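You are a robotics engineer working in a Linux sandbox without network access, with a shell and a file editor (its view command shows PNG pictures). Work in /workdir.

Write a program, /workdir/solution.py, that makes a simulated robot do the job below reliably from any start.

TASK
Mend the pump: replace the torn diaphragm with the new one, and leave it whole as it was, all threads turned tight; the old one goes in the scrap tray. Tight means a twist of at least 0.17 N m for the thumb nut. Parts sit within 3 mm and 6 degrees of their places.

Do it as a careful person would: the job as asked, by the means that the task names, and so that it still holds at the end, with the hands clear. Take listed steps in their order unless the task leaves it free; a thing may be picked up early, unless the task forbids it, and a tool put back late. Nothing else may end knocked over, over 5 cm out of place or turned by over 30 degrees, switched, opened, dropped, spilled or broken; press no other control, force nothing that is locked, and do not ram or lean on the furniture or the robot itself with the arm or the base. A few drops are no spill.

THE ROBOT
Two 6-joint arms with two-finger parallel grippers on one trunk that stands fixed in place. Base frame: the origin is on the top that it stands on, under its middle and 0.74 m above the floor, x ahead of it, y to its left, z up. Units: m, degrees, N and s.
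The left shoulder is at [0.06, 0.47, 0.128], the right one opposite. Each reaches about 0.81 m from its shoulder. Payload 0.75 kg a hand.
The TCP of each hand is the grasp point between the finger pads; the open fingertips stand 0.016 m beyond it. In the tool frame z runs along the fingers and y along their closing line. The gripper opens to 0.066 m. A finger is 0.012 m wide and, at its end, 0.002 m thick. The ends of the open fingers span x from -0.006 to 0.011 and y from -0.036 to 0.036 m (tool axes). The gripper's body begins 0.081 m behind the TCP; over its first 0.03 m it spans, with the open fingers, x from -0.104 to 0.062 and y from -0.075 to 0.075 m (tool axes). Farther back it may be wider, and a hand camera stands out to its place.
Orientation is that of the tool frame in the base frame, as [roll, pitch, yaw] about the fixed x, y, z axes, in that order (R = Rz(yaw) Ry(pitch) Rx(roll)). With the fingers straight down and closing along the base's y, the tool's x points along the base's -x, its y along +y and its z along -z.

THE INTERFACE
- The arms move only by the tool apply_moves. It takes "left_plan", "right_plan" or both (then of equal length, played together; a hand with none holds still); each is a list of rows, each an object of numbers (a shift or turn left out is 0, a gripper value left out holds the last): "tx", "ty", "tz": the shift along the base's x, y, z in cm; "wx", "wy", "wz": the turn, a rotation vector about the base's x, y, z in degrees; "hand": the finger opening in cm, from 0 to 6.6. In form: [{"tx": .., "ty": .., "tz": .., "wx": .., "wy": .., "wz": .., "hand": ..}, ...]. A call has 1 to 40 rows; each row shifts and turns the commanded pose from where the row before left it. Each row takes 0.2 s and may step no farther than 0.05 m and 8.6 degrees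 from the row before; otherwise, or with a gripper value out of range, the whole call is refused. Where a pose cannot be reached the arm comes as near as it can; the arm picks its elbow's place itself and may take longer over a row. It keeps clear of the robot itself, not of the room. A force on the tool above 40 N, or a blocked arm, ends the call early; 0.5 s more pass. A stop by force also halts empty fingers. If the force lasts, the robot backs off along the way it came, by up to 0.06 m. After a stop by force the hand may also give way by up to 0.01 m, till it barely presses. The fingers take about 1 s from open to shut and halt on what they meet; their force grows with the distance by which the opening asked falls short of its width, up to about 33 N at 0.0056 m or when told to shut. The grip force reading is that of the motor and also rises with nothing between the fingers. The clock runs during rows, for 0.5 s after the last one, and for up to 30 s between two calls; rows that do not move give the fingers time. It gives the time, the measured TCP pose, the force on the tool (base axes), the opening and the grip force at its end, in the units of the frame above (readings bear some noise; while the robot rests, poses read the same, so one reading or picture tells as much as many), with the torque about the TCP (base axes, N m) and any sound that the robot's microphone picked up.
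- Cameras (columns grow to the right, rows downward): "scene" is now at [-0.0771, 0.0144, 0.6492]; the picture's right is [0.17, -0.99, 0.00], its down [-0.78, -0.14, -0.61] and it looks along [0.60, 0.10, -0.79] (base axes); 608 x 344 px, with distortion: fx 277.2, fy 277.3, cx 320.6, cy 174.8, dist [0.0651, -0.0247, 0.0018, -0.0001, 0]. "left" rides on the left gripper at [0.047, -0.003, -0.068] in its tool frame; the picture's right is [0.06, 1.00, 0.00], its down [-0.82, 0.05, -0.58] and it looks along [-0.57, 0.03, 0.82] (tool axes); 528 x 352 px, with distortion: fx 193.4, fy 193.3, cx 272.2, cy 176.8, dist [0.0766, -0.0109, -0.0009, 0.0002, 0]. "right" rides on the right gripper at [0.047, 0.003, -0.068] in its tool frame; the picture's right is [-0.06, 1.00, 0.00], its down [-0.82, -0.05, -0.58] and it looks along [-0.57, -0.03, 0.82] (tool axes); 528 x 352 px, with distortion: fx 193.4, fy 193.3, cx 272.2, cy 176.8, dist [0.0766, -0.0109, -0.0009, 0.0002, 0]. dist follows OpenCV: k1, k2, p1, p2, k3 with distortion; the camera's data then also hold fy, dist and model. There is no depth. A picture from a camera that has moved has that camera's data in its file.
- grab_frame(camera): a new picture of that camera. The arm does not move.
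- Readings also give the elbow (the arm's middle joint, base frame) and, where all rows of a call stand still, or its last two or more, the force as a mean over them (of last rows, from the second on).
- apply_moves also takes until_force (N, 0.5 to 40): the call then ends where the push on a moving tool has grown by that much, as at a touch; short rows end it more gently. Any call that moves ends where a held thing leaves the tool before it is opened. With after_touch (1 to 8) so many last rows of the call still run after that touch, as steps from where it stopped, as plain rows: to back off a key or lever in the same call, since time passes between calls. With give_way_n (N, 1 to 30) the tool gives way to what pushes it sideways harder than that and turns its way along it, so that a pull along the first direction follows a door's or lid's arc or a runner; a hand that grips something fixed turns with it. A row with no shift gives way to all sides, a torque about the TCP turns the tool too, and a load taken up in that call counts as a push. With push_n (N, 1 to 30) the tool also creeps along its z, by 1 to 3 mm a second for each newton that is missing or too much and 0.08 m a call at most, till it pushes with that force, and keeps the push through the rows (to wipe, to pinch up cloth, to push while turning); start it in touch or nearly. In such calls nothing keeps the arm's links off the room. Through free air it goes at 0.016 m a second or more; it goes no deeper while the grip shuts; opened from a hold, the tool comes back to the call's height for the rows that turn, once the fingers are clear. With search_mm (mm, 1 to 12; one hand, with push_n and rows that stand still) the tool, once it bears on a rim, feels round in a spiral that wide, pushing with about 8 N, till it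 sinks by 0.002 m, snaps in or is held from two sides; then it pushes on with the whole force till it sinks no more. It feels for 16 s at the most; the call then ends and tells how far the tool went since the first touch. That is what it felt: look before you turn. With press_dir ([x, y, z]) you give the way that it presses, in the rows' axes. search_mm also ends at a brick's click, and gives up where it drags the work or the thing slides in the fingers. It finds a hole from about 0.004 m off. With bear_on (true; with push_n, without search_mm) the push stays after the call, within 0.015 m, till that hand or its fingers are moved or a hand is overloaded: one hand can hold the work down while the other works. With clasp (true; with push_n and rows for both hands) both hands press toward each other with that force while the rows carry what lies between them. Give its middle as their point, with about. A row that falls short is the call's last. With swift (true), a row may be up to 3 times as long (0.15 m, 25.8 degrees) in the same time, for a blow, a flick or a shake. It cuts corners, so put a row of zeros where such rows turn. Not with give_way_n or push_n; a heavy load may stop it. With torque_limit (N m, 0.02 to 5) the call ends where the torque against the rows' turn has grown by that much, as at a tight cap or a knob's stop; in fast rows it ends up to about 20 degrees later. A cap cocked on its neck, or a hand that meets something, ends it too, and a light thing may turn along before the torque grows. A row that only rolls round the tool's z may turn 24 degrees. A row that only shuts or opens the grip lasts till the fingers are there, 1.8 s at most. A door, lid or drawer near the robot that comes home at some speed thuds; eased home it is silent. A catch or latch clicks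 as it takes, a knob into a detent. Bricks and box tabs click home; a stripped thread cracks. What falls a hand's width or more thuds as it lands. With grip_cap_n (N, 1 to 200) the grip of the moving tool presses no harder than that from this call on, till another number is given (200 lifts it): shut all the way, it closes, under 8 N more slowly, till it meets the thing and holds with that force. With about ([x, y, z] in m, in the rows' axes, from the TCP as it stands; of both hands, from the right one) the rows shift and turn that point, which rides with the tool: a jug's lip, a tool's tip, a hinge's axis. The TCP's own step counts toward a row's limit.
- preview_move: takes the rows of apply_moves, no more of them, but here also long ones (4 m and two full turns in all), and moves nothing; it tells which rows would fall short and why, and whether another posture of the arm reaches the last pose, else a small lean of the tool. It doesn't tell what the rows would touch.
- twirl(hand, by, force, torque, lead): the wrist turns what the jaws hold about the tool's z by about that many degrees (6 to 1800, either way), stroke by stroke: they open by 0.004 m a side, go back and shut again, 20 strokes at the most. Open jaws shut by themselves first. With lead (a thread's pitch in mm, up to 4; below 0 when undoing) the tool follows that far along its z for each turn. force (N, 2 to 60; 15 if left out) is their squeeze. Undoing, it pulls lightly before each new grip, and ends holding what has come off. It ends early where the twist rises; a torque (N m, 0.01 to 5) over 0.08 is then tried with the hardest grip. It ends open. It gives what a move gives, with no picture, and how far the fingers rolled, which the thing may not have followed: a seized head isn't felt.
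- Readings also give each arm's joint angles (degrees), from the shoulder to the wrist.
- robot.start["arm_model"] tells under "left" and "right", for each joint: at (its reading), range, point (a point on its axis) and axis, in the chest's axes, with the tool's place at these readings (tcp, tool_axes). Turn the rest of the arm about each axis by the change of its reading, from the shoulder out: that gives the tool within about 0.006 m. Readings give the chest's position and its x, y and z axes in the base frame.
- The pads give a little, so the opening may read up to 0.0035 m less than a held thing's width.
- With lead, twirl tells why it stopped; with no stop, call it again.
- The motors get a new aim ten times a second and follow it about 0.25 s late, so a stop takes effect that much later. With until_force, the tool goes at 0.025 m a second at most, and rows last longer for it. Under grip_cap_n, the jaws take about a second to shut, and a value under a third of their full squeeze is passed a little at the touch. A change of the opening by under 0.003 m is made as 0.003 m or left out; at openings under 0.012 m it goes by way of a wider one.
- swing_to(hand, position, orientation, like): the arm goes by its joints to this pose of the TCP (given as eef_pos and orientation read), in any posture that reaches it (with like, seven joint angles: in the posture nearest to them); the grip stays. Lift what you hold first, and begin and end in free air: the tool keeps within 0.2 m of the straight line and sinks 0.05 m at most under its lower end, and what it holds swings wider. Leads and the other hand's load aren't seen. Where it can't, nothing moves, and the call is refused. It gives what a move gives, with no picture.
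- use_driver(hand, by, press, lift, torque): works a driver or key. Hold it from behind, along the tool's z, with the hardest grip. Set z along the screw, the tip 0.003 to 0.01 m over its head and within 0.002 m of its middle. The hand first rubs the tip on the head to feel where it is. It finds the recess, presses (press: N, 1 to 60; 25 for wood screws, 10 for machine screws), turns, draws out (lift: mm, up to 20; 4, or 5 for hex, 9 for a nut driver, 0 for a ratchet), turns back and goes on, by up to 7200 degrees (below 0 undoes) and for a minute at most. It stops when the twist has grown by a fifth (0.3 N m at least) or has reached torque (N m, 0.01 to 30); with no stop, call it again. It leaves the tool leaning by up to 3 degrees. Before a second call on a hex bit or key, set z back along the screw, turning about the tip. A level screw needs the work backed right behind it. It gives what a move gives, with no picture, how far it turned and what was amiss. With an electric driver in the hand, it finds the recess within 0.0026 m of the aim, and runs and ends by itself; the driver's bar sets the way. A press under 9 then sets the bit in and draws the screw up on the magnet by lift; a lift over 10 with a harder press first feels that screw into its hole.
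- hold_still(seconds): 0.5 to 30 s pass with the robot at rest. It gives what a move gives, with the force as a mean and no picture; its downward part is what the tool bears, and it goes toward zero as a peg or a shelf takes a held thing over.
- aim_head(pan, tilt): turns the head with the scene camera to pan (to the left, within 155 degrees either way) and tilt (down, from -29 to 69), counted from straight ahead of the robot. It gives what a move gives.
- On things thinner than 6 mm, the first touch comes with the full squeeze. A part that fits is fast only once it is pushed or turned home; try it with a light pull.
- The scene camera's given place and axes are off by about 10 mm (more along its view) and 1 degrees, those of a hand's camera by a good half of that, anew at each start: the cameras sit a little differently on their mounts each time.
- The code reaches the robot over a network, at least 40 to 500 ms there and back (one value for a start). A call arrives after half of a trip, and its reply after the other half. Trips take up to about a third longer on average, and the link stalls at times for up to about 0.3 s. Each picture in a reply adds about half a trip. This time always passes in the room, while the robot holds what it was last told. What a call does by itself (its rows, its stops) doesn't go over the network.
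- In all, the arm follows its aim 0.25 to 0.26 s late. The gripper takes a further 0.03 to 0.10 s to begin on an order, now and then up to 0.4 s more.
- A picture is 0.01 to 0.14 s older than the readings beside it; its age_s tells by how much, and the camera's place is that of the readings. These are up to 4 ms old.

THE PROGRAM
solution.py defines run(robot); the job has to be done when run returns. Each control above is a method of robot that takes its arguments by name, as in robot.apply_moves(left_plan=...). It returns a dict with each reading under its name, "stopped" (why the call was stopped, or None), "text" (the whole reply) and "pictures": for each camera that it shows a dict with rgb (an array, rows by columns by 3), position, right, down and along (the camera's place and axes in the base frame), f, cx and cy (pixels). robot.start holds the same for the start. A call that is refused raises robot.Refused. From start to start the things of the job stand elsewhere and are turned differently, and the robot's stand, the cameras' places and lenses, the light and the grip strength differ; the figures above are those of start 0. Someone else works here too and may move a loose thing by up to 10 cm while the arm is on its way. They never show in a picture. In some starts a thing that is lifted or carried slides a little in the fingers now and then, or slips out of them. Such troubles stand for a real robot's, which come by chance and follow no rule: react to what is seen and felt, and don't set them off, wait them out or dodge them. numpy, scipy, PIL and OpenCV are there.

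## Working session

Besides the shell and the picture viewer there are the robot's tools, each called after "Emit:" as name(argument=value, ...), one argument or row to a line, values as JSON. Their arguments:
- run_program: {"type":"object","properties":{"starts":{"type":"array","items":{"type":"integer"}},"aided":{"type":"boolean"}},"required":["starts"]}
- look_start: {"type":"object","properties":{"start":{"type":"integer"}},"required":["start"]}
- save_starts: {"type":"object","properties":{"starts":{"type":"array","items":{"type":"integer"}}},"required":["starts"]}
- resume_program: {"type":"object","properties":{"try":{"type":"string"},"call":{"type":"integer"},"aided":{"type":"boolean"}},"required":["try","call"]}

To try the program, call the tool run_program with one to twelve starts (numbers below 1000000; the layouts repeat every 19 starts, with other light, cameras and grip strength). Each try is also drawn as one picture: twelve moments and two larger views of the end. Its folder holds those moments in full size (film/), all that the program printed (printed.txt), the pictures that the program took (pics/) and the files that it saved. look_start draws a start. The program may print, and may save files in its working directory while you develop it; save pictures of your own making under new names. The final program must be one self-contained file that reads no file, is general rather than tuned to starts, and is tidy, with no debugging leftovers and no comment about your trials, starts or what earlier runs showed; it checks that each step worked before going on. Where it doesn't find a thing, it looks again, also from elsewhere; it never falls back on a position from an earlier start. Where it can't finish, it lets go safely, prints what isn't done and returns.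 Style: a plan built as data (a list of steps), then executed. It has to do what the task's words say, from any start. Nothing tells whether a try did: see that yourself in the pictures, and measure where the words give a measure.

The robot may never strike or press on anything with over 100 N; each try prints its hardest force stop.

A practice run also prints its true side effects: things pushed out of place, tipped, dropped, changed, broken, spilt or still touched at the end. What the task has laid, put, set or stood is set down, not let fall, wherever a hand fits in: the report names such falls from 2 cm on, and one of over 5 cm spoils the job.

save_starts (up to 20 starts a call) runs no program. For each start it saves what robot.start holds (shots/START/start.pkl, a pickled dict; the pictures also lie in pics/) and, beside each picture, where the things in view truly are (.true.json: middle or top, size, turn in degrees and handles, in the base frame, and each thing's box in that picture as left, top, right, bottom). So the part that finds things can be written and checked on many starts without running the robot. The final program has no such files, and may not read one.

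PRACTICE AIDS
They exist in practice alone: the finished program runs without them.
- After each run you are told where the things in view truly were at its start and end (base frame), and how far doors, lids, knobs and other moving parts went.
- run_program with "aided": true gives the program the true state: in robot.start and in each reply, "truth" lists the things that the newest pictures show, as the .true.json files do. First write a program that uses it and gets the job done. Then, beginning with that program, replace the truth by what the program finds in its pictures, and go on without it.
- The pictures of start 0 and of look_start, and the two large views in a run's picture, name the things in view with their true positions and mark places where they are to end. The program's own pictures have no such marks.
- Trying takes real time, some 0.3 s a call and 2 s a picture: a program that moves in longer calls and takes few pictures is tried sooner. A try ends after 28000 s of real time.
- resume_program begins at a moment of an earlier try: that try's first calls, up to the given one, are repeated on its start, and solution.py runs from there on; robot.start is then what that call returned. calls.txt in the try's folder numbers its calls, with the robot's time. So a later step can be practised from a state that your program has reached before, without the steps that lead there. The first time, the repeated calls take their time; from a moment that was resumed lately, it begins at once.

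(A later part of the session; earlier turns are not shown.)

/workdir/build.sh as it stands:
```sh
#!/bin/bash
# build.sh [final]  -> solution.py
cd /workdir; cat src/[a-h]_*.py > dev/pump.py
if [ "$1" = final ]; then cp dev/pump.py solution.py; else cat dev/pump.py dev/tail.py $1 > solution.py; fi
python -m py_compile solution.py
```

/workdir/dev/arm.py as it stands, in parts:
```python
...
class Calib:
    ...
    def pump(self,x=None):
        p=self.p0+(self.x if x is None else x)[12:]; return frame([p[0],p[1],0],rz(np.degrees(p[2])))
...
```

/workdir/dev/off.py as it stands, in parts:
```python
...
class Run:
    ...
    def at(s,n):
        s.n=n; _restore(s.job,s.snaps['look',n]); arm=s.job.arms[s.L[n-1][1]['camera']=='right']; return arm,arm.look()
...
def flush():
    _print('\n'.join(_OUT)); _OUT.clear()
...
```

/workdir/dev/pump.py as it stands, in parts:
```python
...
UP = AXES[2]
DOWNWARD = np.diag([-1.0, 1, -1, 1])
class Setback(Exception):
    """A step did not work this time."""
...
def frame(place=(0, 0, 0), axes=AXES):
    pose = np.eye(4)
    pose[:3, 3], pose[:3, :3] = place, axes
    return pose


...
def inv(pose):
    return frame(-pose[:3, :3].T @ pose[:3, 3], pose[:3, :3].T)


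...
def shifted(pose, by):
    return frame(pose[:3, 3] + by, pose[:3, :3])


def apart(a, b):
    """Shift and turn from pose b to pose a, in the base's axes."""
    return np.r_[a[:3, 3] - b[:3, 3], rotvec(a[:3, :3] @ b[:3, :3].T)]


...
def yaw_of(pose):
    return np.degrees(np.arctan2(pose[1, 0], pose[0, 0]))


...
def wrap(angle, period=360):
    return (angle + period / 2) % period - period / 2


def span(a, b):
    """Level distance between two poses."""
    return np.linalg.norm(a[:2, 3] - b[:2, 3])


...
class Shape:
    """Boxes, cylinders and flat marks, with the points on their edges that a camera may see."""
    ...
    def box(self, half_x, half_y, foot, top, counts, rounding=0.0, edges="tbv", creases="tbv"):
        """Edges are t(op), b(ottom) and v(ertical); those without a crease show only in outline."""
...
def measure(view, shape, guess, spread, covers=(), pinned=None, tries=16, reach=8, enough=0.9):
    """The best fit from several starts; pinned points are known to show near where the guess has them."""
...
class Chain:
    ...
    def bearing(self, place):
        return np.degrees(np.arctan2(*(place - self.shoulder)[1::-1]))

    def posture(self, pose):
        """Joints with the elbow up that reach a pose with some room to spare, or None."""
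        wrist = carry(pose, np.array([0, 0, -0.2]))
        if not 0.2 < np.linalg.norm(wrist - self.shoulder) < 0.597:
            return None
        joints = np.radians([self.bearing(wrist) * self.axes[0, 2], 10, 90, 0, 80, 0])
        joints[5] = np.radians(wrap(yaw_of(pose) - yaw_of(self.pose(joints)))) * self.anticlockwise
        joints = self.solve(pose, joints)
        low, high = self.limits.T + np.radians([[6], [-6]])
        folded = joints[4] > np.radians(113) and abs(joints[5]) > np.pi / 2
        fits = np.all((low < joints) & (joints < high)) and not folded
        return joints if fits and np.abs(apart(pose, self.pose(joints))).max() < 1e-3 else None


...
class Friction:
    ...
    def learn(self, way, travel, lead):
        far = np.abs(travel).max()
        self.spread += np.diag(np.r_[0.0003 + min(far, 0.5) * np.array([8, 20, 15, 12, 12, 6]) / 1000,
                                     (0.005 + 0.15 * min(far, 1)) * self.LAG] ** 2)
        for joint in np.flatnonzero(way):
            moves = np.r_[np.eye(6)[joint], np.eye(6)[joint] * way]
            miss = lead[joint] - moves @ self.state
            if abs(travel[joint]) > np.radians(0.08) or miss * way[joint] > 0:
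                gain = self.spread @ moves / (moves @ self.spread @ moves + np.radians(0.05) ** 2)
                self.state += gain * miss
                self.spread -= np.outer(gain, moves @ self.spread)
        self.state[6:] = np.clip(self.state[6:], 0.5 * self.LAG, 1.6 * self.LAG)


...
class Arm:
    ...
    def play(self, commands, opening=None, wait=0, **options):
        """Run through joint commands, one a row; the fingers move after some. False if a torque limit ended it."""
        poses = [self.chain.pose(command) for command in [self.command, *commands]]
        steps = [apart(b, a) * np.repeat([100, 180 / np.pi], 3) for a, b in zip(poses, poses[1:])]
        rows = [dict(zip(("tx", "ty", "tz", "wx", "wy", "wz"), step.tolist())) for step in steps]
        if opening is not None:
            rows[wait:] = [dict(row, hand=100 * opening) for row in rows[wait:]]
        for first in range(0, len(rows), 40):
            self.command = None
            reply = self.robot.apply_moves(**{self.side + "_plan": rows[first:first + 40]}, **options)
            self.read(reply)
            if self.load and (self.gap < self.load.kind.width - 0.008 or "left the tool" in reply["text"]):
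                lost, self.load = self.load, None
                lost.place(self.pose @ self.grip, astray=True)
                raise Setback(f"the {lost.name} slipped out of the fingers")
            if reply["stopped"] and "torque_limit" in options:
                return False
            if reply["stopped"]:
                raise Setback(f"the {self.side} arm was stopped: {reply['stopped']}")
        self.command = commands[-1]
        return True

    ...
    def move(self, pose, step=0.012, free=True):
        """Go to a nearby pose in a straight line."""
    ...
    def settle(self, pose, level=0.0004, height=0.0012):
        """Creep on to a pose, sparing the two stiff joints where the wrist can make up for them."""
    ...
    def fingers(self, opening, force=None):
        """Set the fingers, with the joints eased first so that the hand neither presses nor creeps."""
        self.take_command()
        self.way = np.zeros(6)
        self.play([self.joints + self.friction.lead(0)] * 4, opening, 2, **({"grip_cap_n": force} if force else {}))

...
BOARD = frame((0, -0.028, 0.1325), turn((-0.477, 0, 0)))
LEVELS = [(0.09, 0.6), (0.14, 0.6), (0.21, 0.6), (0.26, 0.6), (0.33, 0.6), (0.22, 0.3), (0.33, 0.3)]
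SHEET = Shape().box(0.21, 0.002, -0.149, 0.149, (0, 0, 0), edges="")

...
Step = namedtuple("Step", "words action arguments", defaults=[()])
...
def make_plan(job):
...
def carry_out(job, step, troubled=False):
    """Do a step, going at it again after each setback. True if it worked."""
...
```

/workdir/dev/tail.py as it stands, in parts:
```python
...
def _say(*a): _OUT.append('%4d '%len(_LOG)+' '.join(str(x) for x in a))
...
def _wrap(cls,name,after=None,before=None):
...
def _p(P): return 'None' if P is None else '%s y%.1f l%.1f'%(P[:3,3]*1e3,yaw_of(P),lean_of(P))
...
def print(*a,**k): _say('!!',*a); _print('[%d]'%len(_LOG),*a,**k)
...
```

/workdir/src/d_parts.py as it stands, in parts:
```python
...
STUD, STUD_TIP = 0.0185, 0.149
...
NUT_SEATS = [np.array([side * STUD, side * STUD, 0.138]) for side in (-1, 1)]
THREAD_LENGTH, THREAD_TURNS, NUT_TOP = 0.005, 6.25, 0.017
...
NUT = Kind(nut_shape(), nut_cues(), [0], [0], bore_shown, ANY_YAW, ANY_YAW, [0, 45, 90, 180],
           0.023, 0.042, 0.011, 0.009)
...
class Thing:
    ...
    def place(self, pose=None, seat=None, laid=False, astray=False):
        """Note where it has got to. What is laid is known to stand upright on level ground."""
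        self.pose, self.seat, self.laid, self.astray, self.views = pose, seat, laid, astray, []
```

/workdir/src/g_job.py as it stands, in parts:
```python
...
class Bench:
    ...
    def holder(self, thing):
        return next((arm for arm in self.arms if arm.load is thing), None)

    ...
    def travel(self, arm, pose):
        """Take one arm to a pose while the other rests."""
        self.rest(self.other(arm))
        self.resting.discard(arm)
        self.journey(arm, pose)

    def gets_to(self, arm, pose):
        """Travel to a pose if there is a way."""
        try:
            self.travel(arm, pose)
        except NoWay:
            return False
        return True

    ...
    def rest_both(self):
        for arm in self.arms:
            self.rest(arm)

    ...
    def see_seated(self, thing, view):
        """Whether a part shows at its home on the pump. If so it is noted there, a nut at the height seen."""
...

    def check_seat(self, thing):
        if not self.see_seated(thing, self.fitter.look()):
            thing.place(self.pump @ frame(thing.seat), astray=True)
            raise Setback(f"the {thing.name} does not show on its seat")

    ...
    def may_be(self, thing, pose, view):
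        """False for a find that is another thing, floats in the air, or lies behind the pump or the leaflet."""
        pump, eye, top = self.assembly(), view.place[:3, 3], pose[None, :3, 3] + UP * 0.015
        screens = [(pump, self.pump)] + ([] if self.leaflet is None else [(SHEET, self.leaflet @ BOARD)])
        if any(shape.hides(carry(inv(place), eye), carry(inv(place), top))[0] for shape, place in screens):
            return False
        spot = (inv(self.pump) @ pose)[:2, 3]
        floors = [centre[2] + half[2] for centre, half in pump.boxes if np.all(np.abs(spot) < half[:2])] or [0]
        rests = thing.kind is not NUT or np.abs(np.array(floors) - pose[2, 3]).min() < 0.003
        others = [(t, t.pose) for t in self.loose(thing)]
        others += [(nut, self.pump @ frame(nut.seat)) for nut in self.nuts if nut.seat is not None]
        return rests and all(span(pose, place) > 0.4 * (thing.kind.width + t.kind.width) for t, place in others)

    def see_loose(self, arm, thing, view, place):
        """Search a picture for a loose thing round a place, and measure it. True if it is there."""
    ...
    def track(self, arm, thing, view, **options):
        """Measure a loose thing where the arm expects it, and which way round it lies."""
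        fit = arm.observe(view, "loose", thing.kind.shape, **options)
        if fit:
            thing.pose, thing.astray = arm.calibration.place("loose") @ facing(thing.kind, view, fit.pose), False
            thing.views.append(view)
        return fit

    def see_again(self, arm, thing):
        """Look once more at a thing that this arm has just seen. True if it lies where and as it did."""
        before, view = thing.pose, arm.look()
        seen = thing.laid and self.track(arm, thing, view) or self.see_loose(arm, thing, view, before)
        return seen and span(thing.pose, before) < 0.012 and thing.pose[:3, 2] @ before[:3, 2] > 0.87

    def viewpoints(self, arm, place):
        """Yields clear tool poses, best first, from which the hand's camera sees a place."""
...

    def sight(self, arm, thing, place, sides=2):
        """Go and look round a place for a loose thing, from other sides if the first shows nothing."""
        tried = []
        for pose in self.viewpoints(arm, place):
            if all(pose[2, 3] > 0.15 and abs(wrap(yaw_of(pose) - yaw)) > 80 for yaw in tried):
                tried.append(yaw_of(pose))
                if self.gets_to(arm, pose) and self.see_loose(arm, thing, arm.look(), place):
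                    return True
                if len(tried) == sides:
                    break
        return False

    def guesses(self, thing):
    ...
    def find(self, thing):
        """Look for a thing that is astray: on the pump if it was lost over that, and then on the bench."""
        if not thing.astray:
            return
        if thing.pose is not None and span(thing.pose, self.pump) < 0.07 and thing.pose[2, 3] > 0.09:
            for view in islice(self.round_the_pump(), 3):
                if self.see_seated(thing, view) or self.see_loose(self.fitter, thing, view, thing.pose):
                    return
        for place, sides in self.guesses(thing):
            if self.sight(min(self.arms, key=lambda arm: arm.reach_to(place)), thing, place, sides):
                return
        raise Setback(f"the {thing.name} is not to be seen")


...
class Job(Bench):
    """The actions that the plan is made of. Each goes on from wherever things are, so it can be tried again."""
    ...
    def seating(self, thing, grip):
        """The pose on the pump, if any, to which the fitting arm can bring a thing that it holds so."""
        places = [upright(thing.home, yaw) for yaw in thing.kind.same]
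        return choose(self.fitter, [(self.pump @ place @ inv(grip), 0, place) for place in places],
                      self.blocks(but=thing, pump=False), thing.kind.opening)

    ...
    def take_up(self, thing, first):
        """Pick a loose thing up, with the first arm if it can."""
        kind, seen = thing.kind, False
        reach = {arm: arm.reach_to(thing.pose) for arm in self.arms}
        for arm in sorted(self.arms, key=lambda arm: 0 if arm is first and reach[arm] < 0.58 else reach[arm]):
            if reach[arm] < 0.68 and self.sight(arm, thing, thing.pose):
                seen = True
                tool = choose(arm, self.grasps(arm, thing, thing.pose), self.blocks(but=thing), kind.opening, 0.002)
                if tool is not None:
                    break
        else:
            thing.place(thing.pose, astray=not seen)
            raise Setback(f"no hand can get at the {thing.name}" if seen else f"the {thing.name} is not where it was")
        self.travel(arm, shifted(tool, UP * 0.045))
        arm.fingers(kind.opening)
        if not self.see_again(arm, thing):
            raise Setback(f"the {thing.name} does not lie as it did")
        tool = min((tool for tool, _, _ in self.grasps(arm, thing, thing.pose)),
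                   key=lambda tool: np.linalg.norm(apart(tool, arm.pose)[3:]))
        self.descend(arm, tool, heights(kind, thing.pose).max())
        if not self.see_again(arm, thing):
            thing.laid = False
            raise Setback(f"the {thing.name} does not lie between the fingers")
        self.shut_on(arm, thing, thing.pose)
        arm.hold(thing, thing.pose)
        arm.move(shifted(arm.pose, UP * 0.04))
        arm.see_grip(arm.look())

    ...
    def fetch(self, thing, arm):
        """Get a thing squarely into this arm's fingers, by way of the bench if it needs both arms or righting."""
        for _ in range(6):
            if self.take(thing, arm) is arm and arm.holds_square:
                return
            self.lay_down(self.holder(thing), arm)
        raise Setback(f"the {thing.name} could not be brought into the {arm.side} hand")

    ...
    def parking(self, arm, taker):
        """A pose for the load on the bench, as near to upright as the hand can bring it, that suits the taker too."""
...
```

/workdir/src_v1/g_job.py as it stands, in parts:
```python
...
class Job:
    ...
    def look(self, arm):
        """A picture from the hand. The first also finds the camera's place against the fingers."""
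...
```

```bash
cd /workdir && cp -r src src_047 && python - <<'P'
import sys; sys.path.insert(0,'dev'); from ed import sub
sub('e','''        if not 0.2 < np.linalg.norm(wrist - self.shoulder) < 0.597:
            return None
''','''        over_own_base = abs(self.bearing(wrist)) > 110 and span(frame(self.shoulder), pose) < 0.21
        if over_own_base or not 0.2 < np.linalg.norm(wrist - self.shoulder) < 0.597:
            return None
''')
sub('e','''            if abs(travel[joint]) > np.radians(0.08) or miss * way[joint] > 0:
''','''            if (abs(travel[joint]) > np.radians(0.08) or miss * way[joint] > 0) and abs(miss) < np.radians(2):
''')
sub('e','''            if reply["stopped"]:
                raise Setback(f"the {self.side} arm was stopped: {reply['stopped']}")
''','''            if reply["stopped"] or "out of reach" in reply["text"]:
                raise Setback(f"the {self.side} arm was stopped: {reply['stopped'] or 'out of reach'}")
''')
sub('f','''    def check_seat(self, thing):
''','''    def see_askew(self, nut, view):
        """Whether a nut hangs askew on the tip of its stud. If so it is noted there; the next grip rights it."""
        tip, errors = nut.home + UP * THREAD_LENGTH, [0.002, 0.002, 0.003, 0.3, 0.3, 0.02]
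        fit = measure(view, NUT.shape, inv(view.place) @ self.pump @ frame(tip), np.diag(np.square(errors)), tries=40)
        if fit.quality > 0.65:
            nut.place(seat=tip)
        return fit.quality > 0.65

    def check_seat(self, thing):
''')
sub('f','''        screens = [(pump, self.pump)] + ([] if self.leaflet is None else [(SHEET, self.leaflet @ BOARD)])
''','''        screens = [(pump, self.pump)] + [(NUT.shape, self.pump @ frame(seat)) for seat in NUT_SEATS]
        screens += [] if self.leaflet is None else [(SHEET, self.leaflet @ BOARD)]
''')
sub('e','''SHEET = Shape().box(0.21, 0.002, -0.149, 0.149, (0, 0, 0), edges="")''','''SHEET = Shape().box(0.235, 0.02, -0.174, 0.174, (0, 0, 0), edges="")''')
sub('f','''        seen = thing.laid and self.track(arm, thing, view) or self.see_loose(arm, thing, view, before)
        return seen and span(thing.pose, before) < 0.012 and thing.pose[:3, 2] @ before[:3, 2] > 0.87
''','''        seen = (self.track(arm, thing, view, least=0.6 if thing.laid else 0.75)
                or self.see_loose(arm, thing, view, before))
        same = bool(seen) and span(thing.pose, before) < 0.012 and thing.pose[:3, 2] @ before[:3, 2] > 0.87
        thing.laid &= same
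        return same
''')
sub('f','''    def sight(self, arm, thing, place, sides=2):
        """Go and look round a place for a loose thing, from other sides if the first shows nothing."""
        tried = []
        for pose in self.viewpoints(arm, place):
            if all(pose[2, 3] > 0.15 and abs(wrap(yaw_of(pose) - yaw)) > 80 for yaw in tried):
                tried.append(yaw_of(pose))
                if self.gets_to(arm, pose) and self.see_loose(arm, thing, arm.look(), place):
                    return True
                if len(tried) == sides:
                    break
        return False
''','''    def round_about(self, arm, place, *tried):
        """Yields the hand's pictures of a place, each from a side not yet tried; only the first may be from low."""
        for pose in self.viewpoints(arm, place):
            side = yaw_of(pose @ DOWNWARD)
            if all(pose[2, 3] > 0.15 and abs(wrap(side - other)) > 80 for other in tried):
                tried += (side,)
                if self.gets_to(arm, pose):
                    yield arm.look()

    def confirm(self, arm, thing):
        """See a fallen thing from a second side, which tells how it lies and unmasks what only looked like it."""
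        found, side = thing.pose, np.degrees(np.arctan2(*apart(thing.pose, thing.views[-1].place)[1::-1]))
        return any(self.see_loose(arm, thing, view, found) and span(thing.pose, found) < 0.02
                   for view in islice(self.round_about(arm, found, side), 2))

    def sight(self, arm, thing, place, sides=2):
        """Go and look round a place for a loose thing, from other sides if the first shows nothing."""
        last = thing.pose
        for view in islice(self.round_about(arm, place), sides):
            if self.see_loose(arm, thing, view, place) and (thing.laid or self.confirm(arm, thing)):
                return True
            thing.pose, thing.astray = last, True
        return False
''')
sub('f','''                if self.see_seated(thing, view) or self.see_loose(self.fitter, thing, view, thing.pose):
''','''                if self.see_seated(thing, view) or thing.kind is NUT and self.see_askew(thing, view):
''')
sub('g','''        if not self.see_again(arm, thing):
            thing.laid = False
            raise''','''        if not self.see_again(arm, thing):
            raise''')
P
grep -n "thing.laid = not" -B4 -A3 src/g_job.py; cat >> dev/tail.py <<'P'

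_wrap(Job,'see_askew',lambda r,s,t,v:_say('    askew',t.name,r))
_wrap(Job,'confirm',lambda r,s,a,t:_say('    confirm',t.name,r))
P
./build.sh; cd dev; python - <<'P'
from off import *
R=Run('047_start231'); arm,v=R.at(217); t=R.job.nuts[1]
print(R.job.see_seated(t,v), R.job.see_askew(t,v)); flush()
for n in R.looks:
    if n>=217: break
    arm,v=R.at(n)
    if R.job.pump is None or R.job.fitter is not arm: continue
    for t in R.job.nuts:
        if t.seat is None and not R.job.holder(t): print(n,t.name,R.job.see_askew(t,v)); flush()
R=Run('047_start416'); print(R.looks)
for n in [n for n in R.looks if 120<n<185]:
    arm,v=R.at(n); t=R.job.nuts[0]; print(n,_p(t.pose) if 0 else '',bool(R.job.track(arm,t,v,least=0.75))); flush()
P
```

```text
462-                    astray=True)
463-        self.let_go(arm, 0.05)
464-        arm.calibration.expect("loose", thing.pose, 0.002, 0.005)
465-        self.see_again(arm, thing)
466:        thing.laid = not thing.astray and lean_of(thing.pose) < 10
467-        if thing.astray:
468-            raise Setback(f"the {thing.name} does not show where it was laid")
469-Traceback (most recent call last):
  File "<stdin>", line 16, in <module>
  File "/workdir/dev/ed.py", line 3, in sub
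    s=open(f).read(); assert s.count(a)==n,(f,a,s.count(a)); open(f,'w').write(s.replace(a,b))
                             ^^^^^^^^^^^^^
AssertionError: ('/workdir/src/f_room.py', '    def check_seat(self, thing):\n', 0)
Traceback (most recent call last):
  File "<stdin>", line 1, in <module>
  File "/workdir/dev/off.py", line 3, in <module>
    exec(compile(open('/workdir/dev/pump.py').read()+open('/workdir/dev/tail.py').read(),'sol','exec'))
    ~~~~^^^^^^^^^^^^^^^^^^^^^^^^^^^^^^^^^^^^^^^^^^^^^^^^^^^^^^^^^^^^^^^^^^^^^^^^^^^^^^^^^^^^^^^^^^^^^^^
  File "sol", line 1965, in <module>
  File "sol", line 1902, in _wrap
AttributeError: type object 'Job' has no attribute 'see_askew'
```

```bash
cd /workdir && python - <<'P'
import sys; sys.path.insert(0,'dev'); from ed import sub
sub('g','''    def check_seat(self, thing):
''','''    def see_askew(self, nut, view):
        """Whether a nut hangs askew on the tip of its stud. If so it is noted there; the next grip rights it."""
        tip, errors = nut.home + UP * THREAD_LENGTH, [0.002, 0.002, 0.003, 0.3, 0.3, 0.02]
        fit = measure(view, NUT.shape, inv(view.place) @ self.pump @ frame(tip), np.diag(np.square(errors)), tries=40)
        if fit.quality > 0.65:
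            nut.place(seat=tip)
        return fit.quality > 0.65

    def check_seat(self, thing):
''')
sub('g','''        screens = [(pump, self.pump)] + ([] if self.leaflet is None else [(SHEET, self.leaflet @ BOARD)])
''','''        screens = [(pump, self.pump)] + [(NUT.shape, self.pump @ frame(seat)) for seat in NUT_SEATS]
        screens += [] if self.leaflet is None else [(SHEET, self.leaflet @ BOARD)]
''')
sub('f','''SHEET = Shape().box(0.21, 0.002, -0.149, 0.149, (0, 0, 0), edges="")''','''SHEET = Shape().box(0.235, 0.02, -0.174, 0.174, (0, 0, 0), edges="")''')
sub('g','''        seen = thing.laid and self.track(arm, thing, view) or self.see_loose(arm, thing, view, before)
        return seen and span(thing.pose, before) < 0.012 and thing.pose[:3, 2] @ before[:3, 2] > 0.87
''','''        seen = (self.track(arm, thing, view, least=0.6 if thing.laid else 0.75)
                or self.see_loose(arm, thing, view, before))
        same = bool(seen) and span(thing.pose, before) < 0.012 and thing.pose[:3, 2] @ before[:3, 2] > 0.87
        thing.laid &= same
        return same
''')
sub('g','''    def sight(self, arm, thing, place, sides=2):
        """Go and look round a place for a loose thing, from other sides if the first shows nothing."""
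        tried = []
        for pose in self.viewpoints(arm, place):
            if all(pose[2, 3] > 0.15 and abs(wrap(yaw_of(pose) - yaw)) > 80 for yaw in tried):
                tried.append(yaw_of(pose))
                if self.gets_to(arm, pose) and self.see_loose(arm, thing, arm.look(), place):
                    return True
                if len(tried) == sides:
                    break
        return False
''','''    def round_about(self, arm, place, *tried):
        """Yields the hand's pictures of a place, each from a side not yet tried; only the first may be from low."""
        for pose in self.viewpoints(arm, place):
            side = yaw_of(pose @ DOWNWARD)
            if all(pose[2, 3] > 0.15 and abs(wrap(side - other)) > 80 for other in tried):
                tried += (side,)
                if self.gets_to(arm, pose):
                    yield arm.look()

    def confirm(self, arm, thing):
        """See a fallen thing from a second side, which tells how it lies and unmasks what only looked like it."""
        found, side = thing.pose, np.degrees(np.arctan2(*apart(thing.pose, thing.views[-1].place)[1::-1]))
        return any(self.see_loose(arm, thing, view, found) and span(thing.pose, found) < 0.02
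                   for view in islice(self.round_about(arm, found, side), 2))

    def sight(self, arm, thing, place, sides=2):
        """Go and look round a place for a loose thing, from other sides if the first shows nothing."""
        last = thing.pose
        for view in islice(self.round_about(arm, place), sides):
            if self.see_loose(arm, thing, view, place) and (thing.laid or self.confirm(arm, thing)):
                return True
            thing.pose, thing.astray = last, True
        return False
''')
sub('g','''                if self.see_seated(thing, view) or self.see_loose(self.fitter, thing, view, thing.pose):
''','''                if self.see_seated(thing, view) or thing.kind is NUT and self.see_askew(thing, view):
''')
sub('g','''        if not self.see_again(arm, thing):
            thing.laid = False
            raise''','''        if not self.see_again(arm, thing):
            raise''')
P
./build.sh; cd dev; python - <<'P'
from off import *
import off
R=Run('047_start231'); arm,v=R.at(217); t=R.job.nuts[1]
print(R.job.see_seated(t,v), R.job.see_askew(t,v)); flush()
for n in R.looks:
    if n>=217: break
    arm,v=R.at(n)
    if R.job.pump is None or R.job.fitter is not arm: continue
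    for t in R.job.nuts:
        if t.seat is None and not R.job.holder(t): print(n,t.name,R.job.see_askew(t,v)); flush()
R=Run('047_start416'); print(R.looks)
for n in [n for n in R.looks if 120<n<185]:
    arm,v=R.at(n); t=R.job.nuts[0]; print(n,bool(R.job.track(arm,t,v,least=0.75))); flush()
P
```

```text
False True
   0       fit#0 q0.97 [ 7.6 -2.9 -2.4  0.5  0.6  0.1]
   0       fit#1 q1.00 [-4.   3.1  4.1  0.2  0.5 -0.5]
   0       fit#2 q0.87 [-0.   0.4 -0.1  0.   0.   0. ]
   0       fit#3 q0.52 [-0.   0.4  5.5 -0.3 -0.1 -0. ]
   0     seated second nut False None
   0       fit#4 q0.84 [ -0.2   1.2   0.2 -17.5  12.1   0.4]
   0     askew second nut True
129 first nut False
   0       fit#5 q0.00 [0. 0. 0. 0. 0. 0.]
   0     askew first nut False
134 first nut False
   0       fit#6 q0.16 [  1.3  -0.2   3.3 -21.2  36.7  -0.1]
   0     askew first nut False
[22, 24, 26, 29, 32, 35, 40, 44, 114, 120, 122, 125, 142, 146, 150, 160, 165, 169, 182, 187, 191, 207, 211, 215, 225, 230, 234, 250, 255, 258, 270, 275, 278, 291]
122 True
   0       fit#7 q0.95 [ 2.7  6.9 -5.5  0.1  0.2  0.4]
   0       fit#8 q0.98 [-5.4  0.9  0.1 -0.3  0.3  0.4]
   0       fit#9 q0.91 [-0.5 -0.2 -0.  -0.2  0.3 -0. ]
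   0     track first nut [ 365.5 -178.    11.6] y17.2 l90.6 [0.0]
125 True
   0       fit#10 q0.91 [ 0.5 -0.4  0.2 -0.  -0.2 -0. ]
   0     track first nut [ 365.7 -177.5   11.6] y17.3 l91.0 [0.73]
142 False
   0       fit#11 q0.73 [-0.   0.   0.1  0.1  0.1 -0. ]
   0     track first nut None None
146 False
   0       fit#12 q0.42 [-7.1 35.8  2.4 -0.4 -0.1  0.3]
   0     track first nut None None
150 True
   0       fit#13 q0.88 [ 0.5 -0.8 -0.3 -0.7  0.2  0. ]
   0     track first nut [ 365.4 -178.3   11.5] y15.9 l90.7 [0.41]
160 True
   0       fit#14 q0.78 [-0.5 -0.   0.3 -0.1  0.3 -0. ]
   0     track first nut [ 365.4 -177.6   11.8] y17.2 l90.9 [0.0]
165 False
   0       fit#15 q0.40 [-7.7 33.7  2.8 -0.9 -0.2  0.2]
   0     track first nut None None
169 True
   0       fit#16 q0.87 [ 0.2 -1.  -0.4 -0.6 -0.   0. ]
   0     track first nut [ 365.5 -178.4   11.4] y16.1 l90.7 [0.52]
182 True
   0       fit#17 q0.75 [ 0.2 -0.   0.  -0.   0.1 -0. ]
   0     track first nut [ 365.9 -177.8   11.6] y17.3 l90.7 [0.0]
```

```bash
cd /workdir && python - <<'P'
import sys; sys.path.insert(0,'dev'); from ed import sub
sub('g','''    def see_again(self, arm, thing):''','''    def see_again(self, arm, thing, least=0.6):''')
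sub('g','''        seen = (self.track(arm, thing, view, least=0.6 if thing.laid else 0.75)
                or self.see_loose(arm, thing, view, before))
''','''        seen = self.track(arm, thing, view, least=least) or self.see_loose(arm, thing, view, before)
''')
sub('g','''        arm.fingers(kind.opening)
        if not self.see_again(arm, thing):''','''        arm.fingers(kind.opening)
        if not self.see_again(arm, thing, 0.75):''')
P
cat > dev/x2.py <<'P'

def _nuts(): 
    for n,k,r in _LOG[::-1]:
        if n=='grab_frame': return [((np.array(t['centre'])*1e3).round().tolist(),t['tilt']) for t in r.get('truth') or [] if 'nut' in t['name']]
def _drop(job,thing):
    arm=job.holder(thing); arm.load=None; thing.place(arm.pose@arm.grip,astray=True); arm.fingers(0.042)
    job.robot.hold_still(seconds=1.5); arm.look()
def _run(robot):
    job=Job(robot); rng=np.random.default_rng(int(abs(robot.start['left_eef_pos'][0]*1e4)+abs(robot.start['right_eef_pos'][1]*1e6)+robot.start['pictures']['left']['rgb'].sum()))
    for step in make_plan(job)[:4]: carry_out(job,step)
    arm=job.fitter; count=0
    for t in job.nuts:
        if not carry_out(job,Step('first',job.fetch,[t,arm])): return
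        while count<8:
            count+=1; mode=rng.choice(['stud','pump','path','path','low']); a=rng.uniform(0,6.28); u=np.array([np.cos(a),np.sin(a),0])
            def go():
                job.fetch(t,arm)
                if mode in('stud','pump'):
                    d,h=(rng.uniform(0.001,0.004),rng.uniform(0.001,0.012)) if mode=='stud' else (rng.uniform(0.005,0.06),rng.uniform(0.015,0.06))
                    place=job.seating(t,arm.grip); P=job.pump@shifted(place,u*d+UP*(STUD_TIP+h-place[2,3]))@inv(arm.grip)
                    job.travel(arm,shifted(P,UP*0.02)); arm.move(P,0.005); arm.settle(P)
                else:
                    P=job.parking(arm,arm); s=rng.uniform(0,1) if mode=='path' else 0
                    P=shifted(P,UP*(0.045+(0.2*rng.uniform(0.3,1) if mode=='path' else 0))+(job.pump[:3,3]-P[:3,3])*s*0.7)
                    P=shifted(P,UP*(0.2-P[2,3])*(P[2,3]<0.2 and span(P,job.pump)<0.14))
                    job.travel(arm,P@inv(arm.grip))
            if not carry_out(job,Step('go',go)): return
            _drop(job,t); n=len(_LOG); print('DROP',mode,_nuts())
            ok=carry_out(job,Step('back',job.fetch,[t,arm]),troubled=True); print('RESULT',ok,len(_LOG)-n)
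            if not ok: break
        if count>=8: break
    carry_out(job,Step('set down',job.empty_hands),troubled=True); job.rest_both()
ATTEMPTS=4
P
./build.sh dev/x2.py
```

```text
(no output)
```

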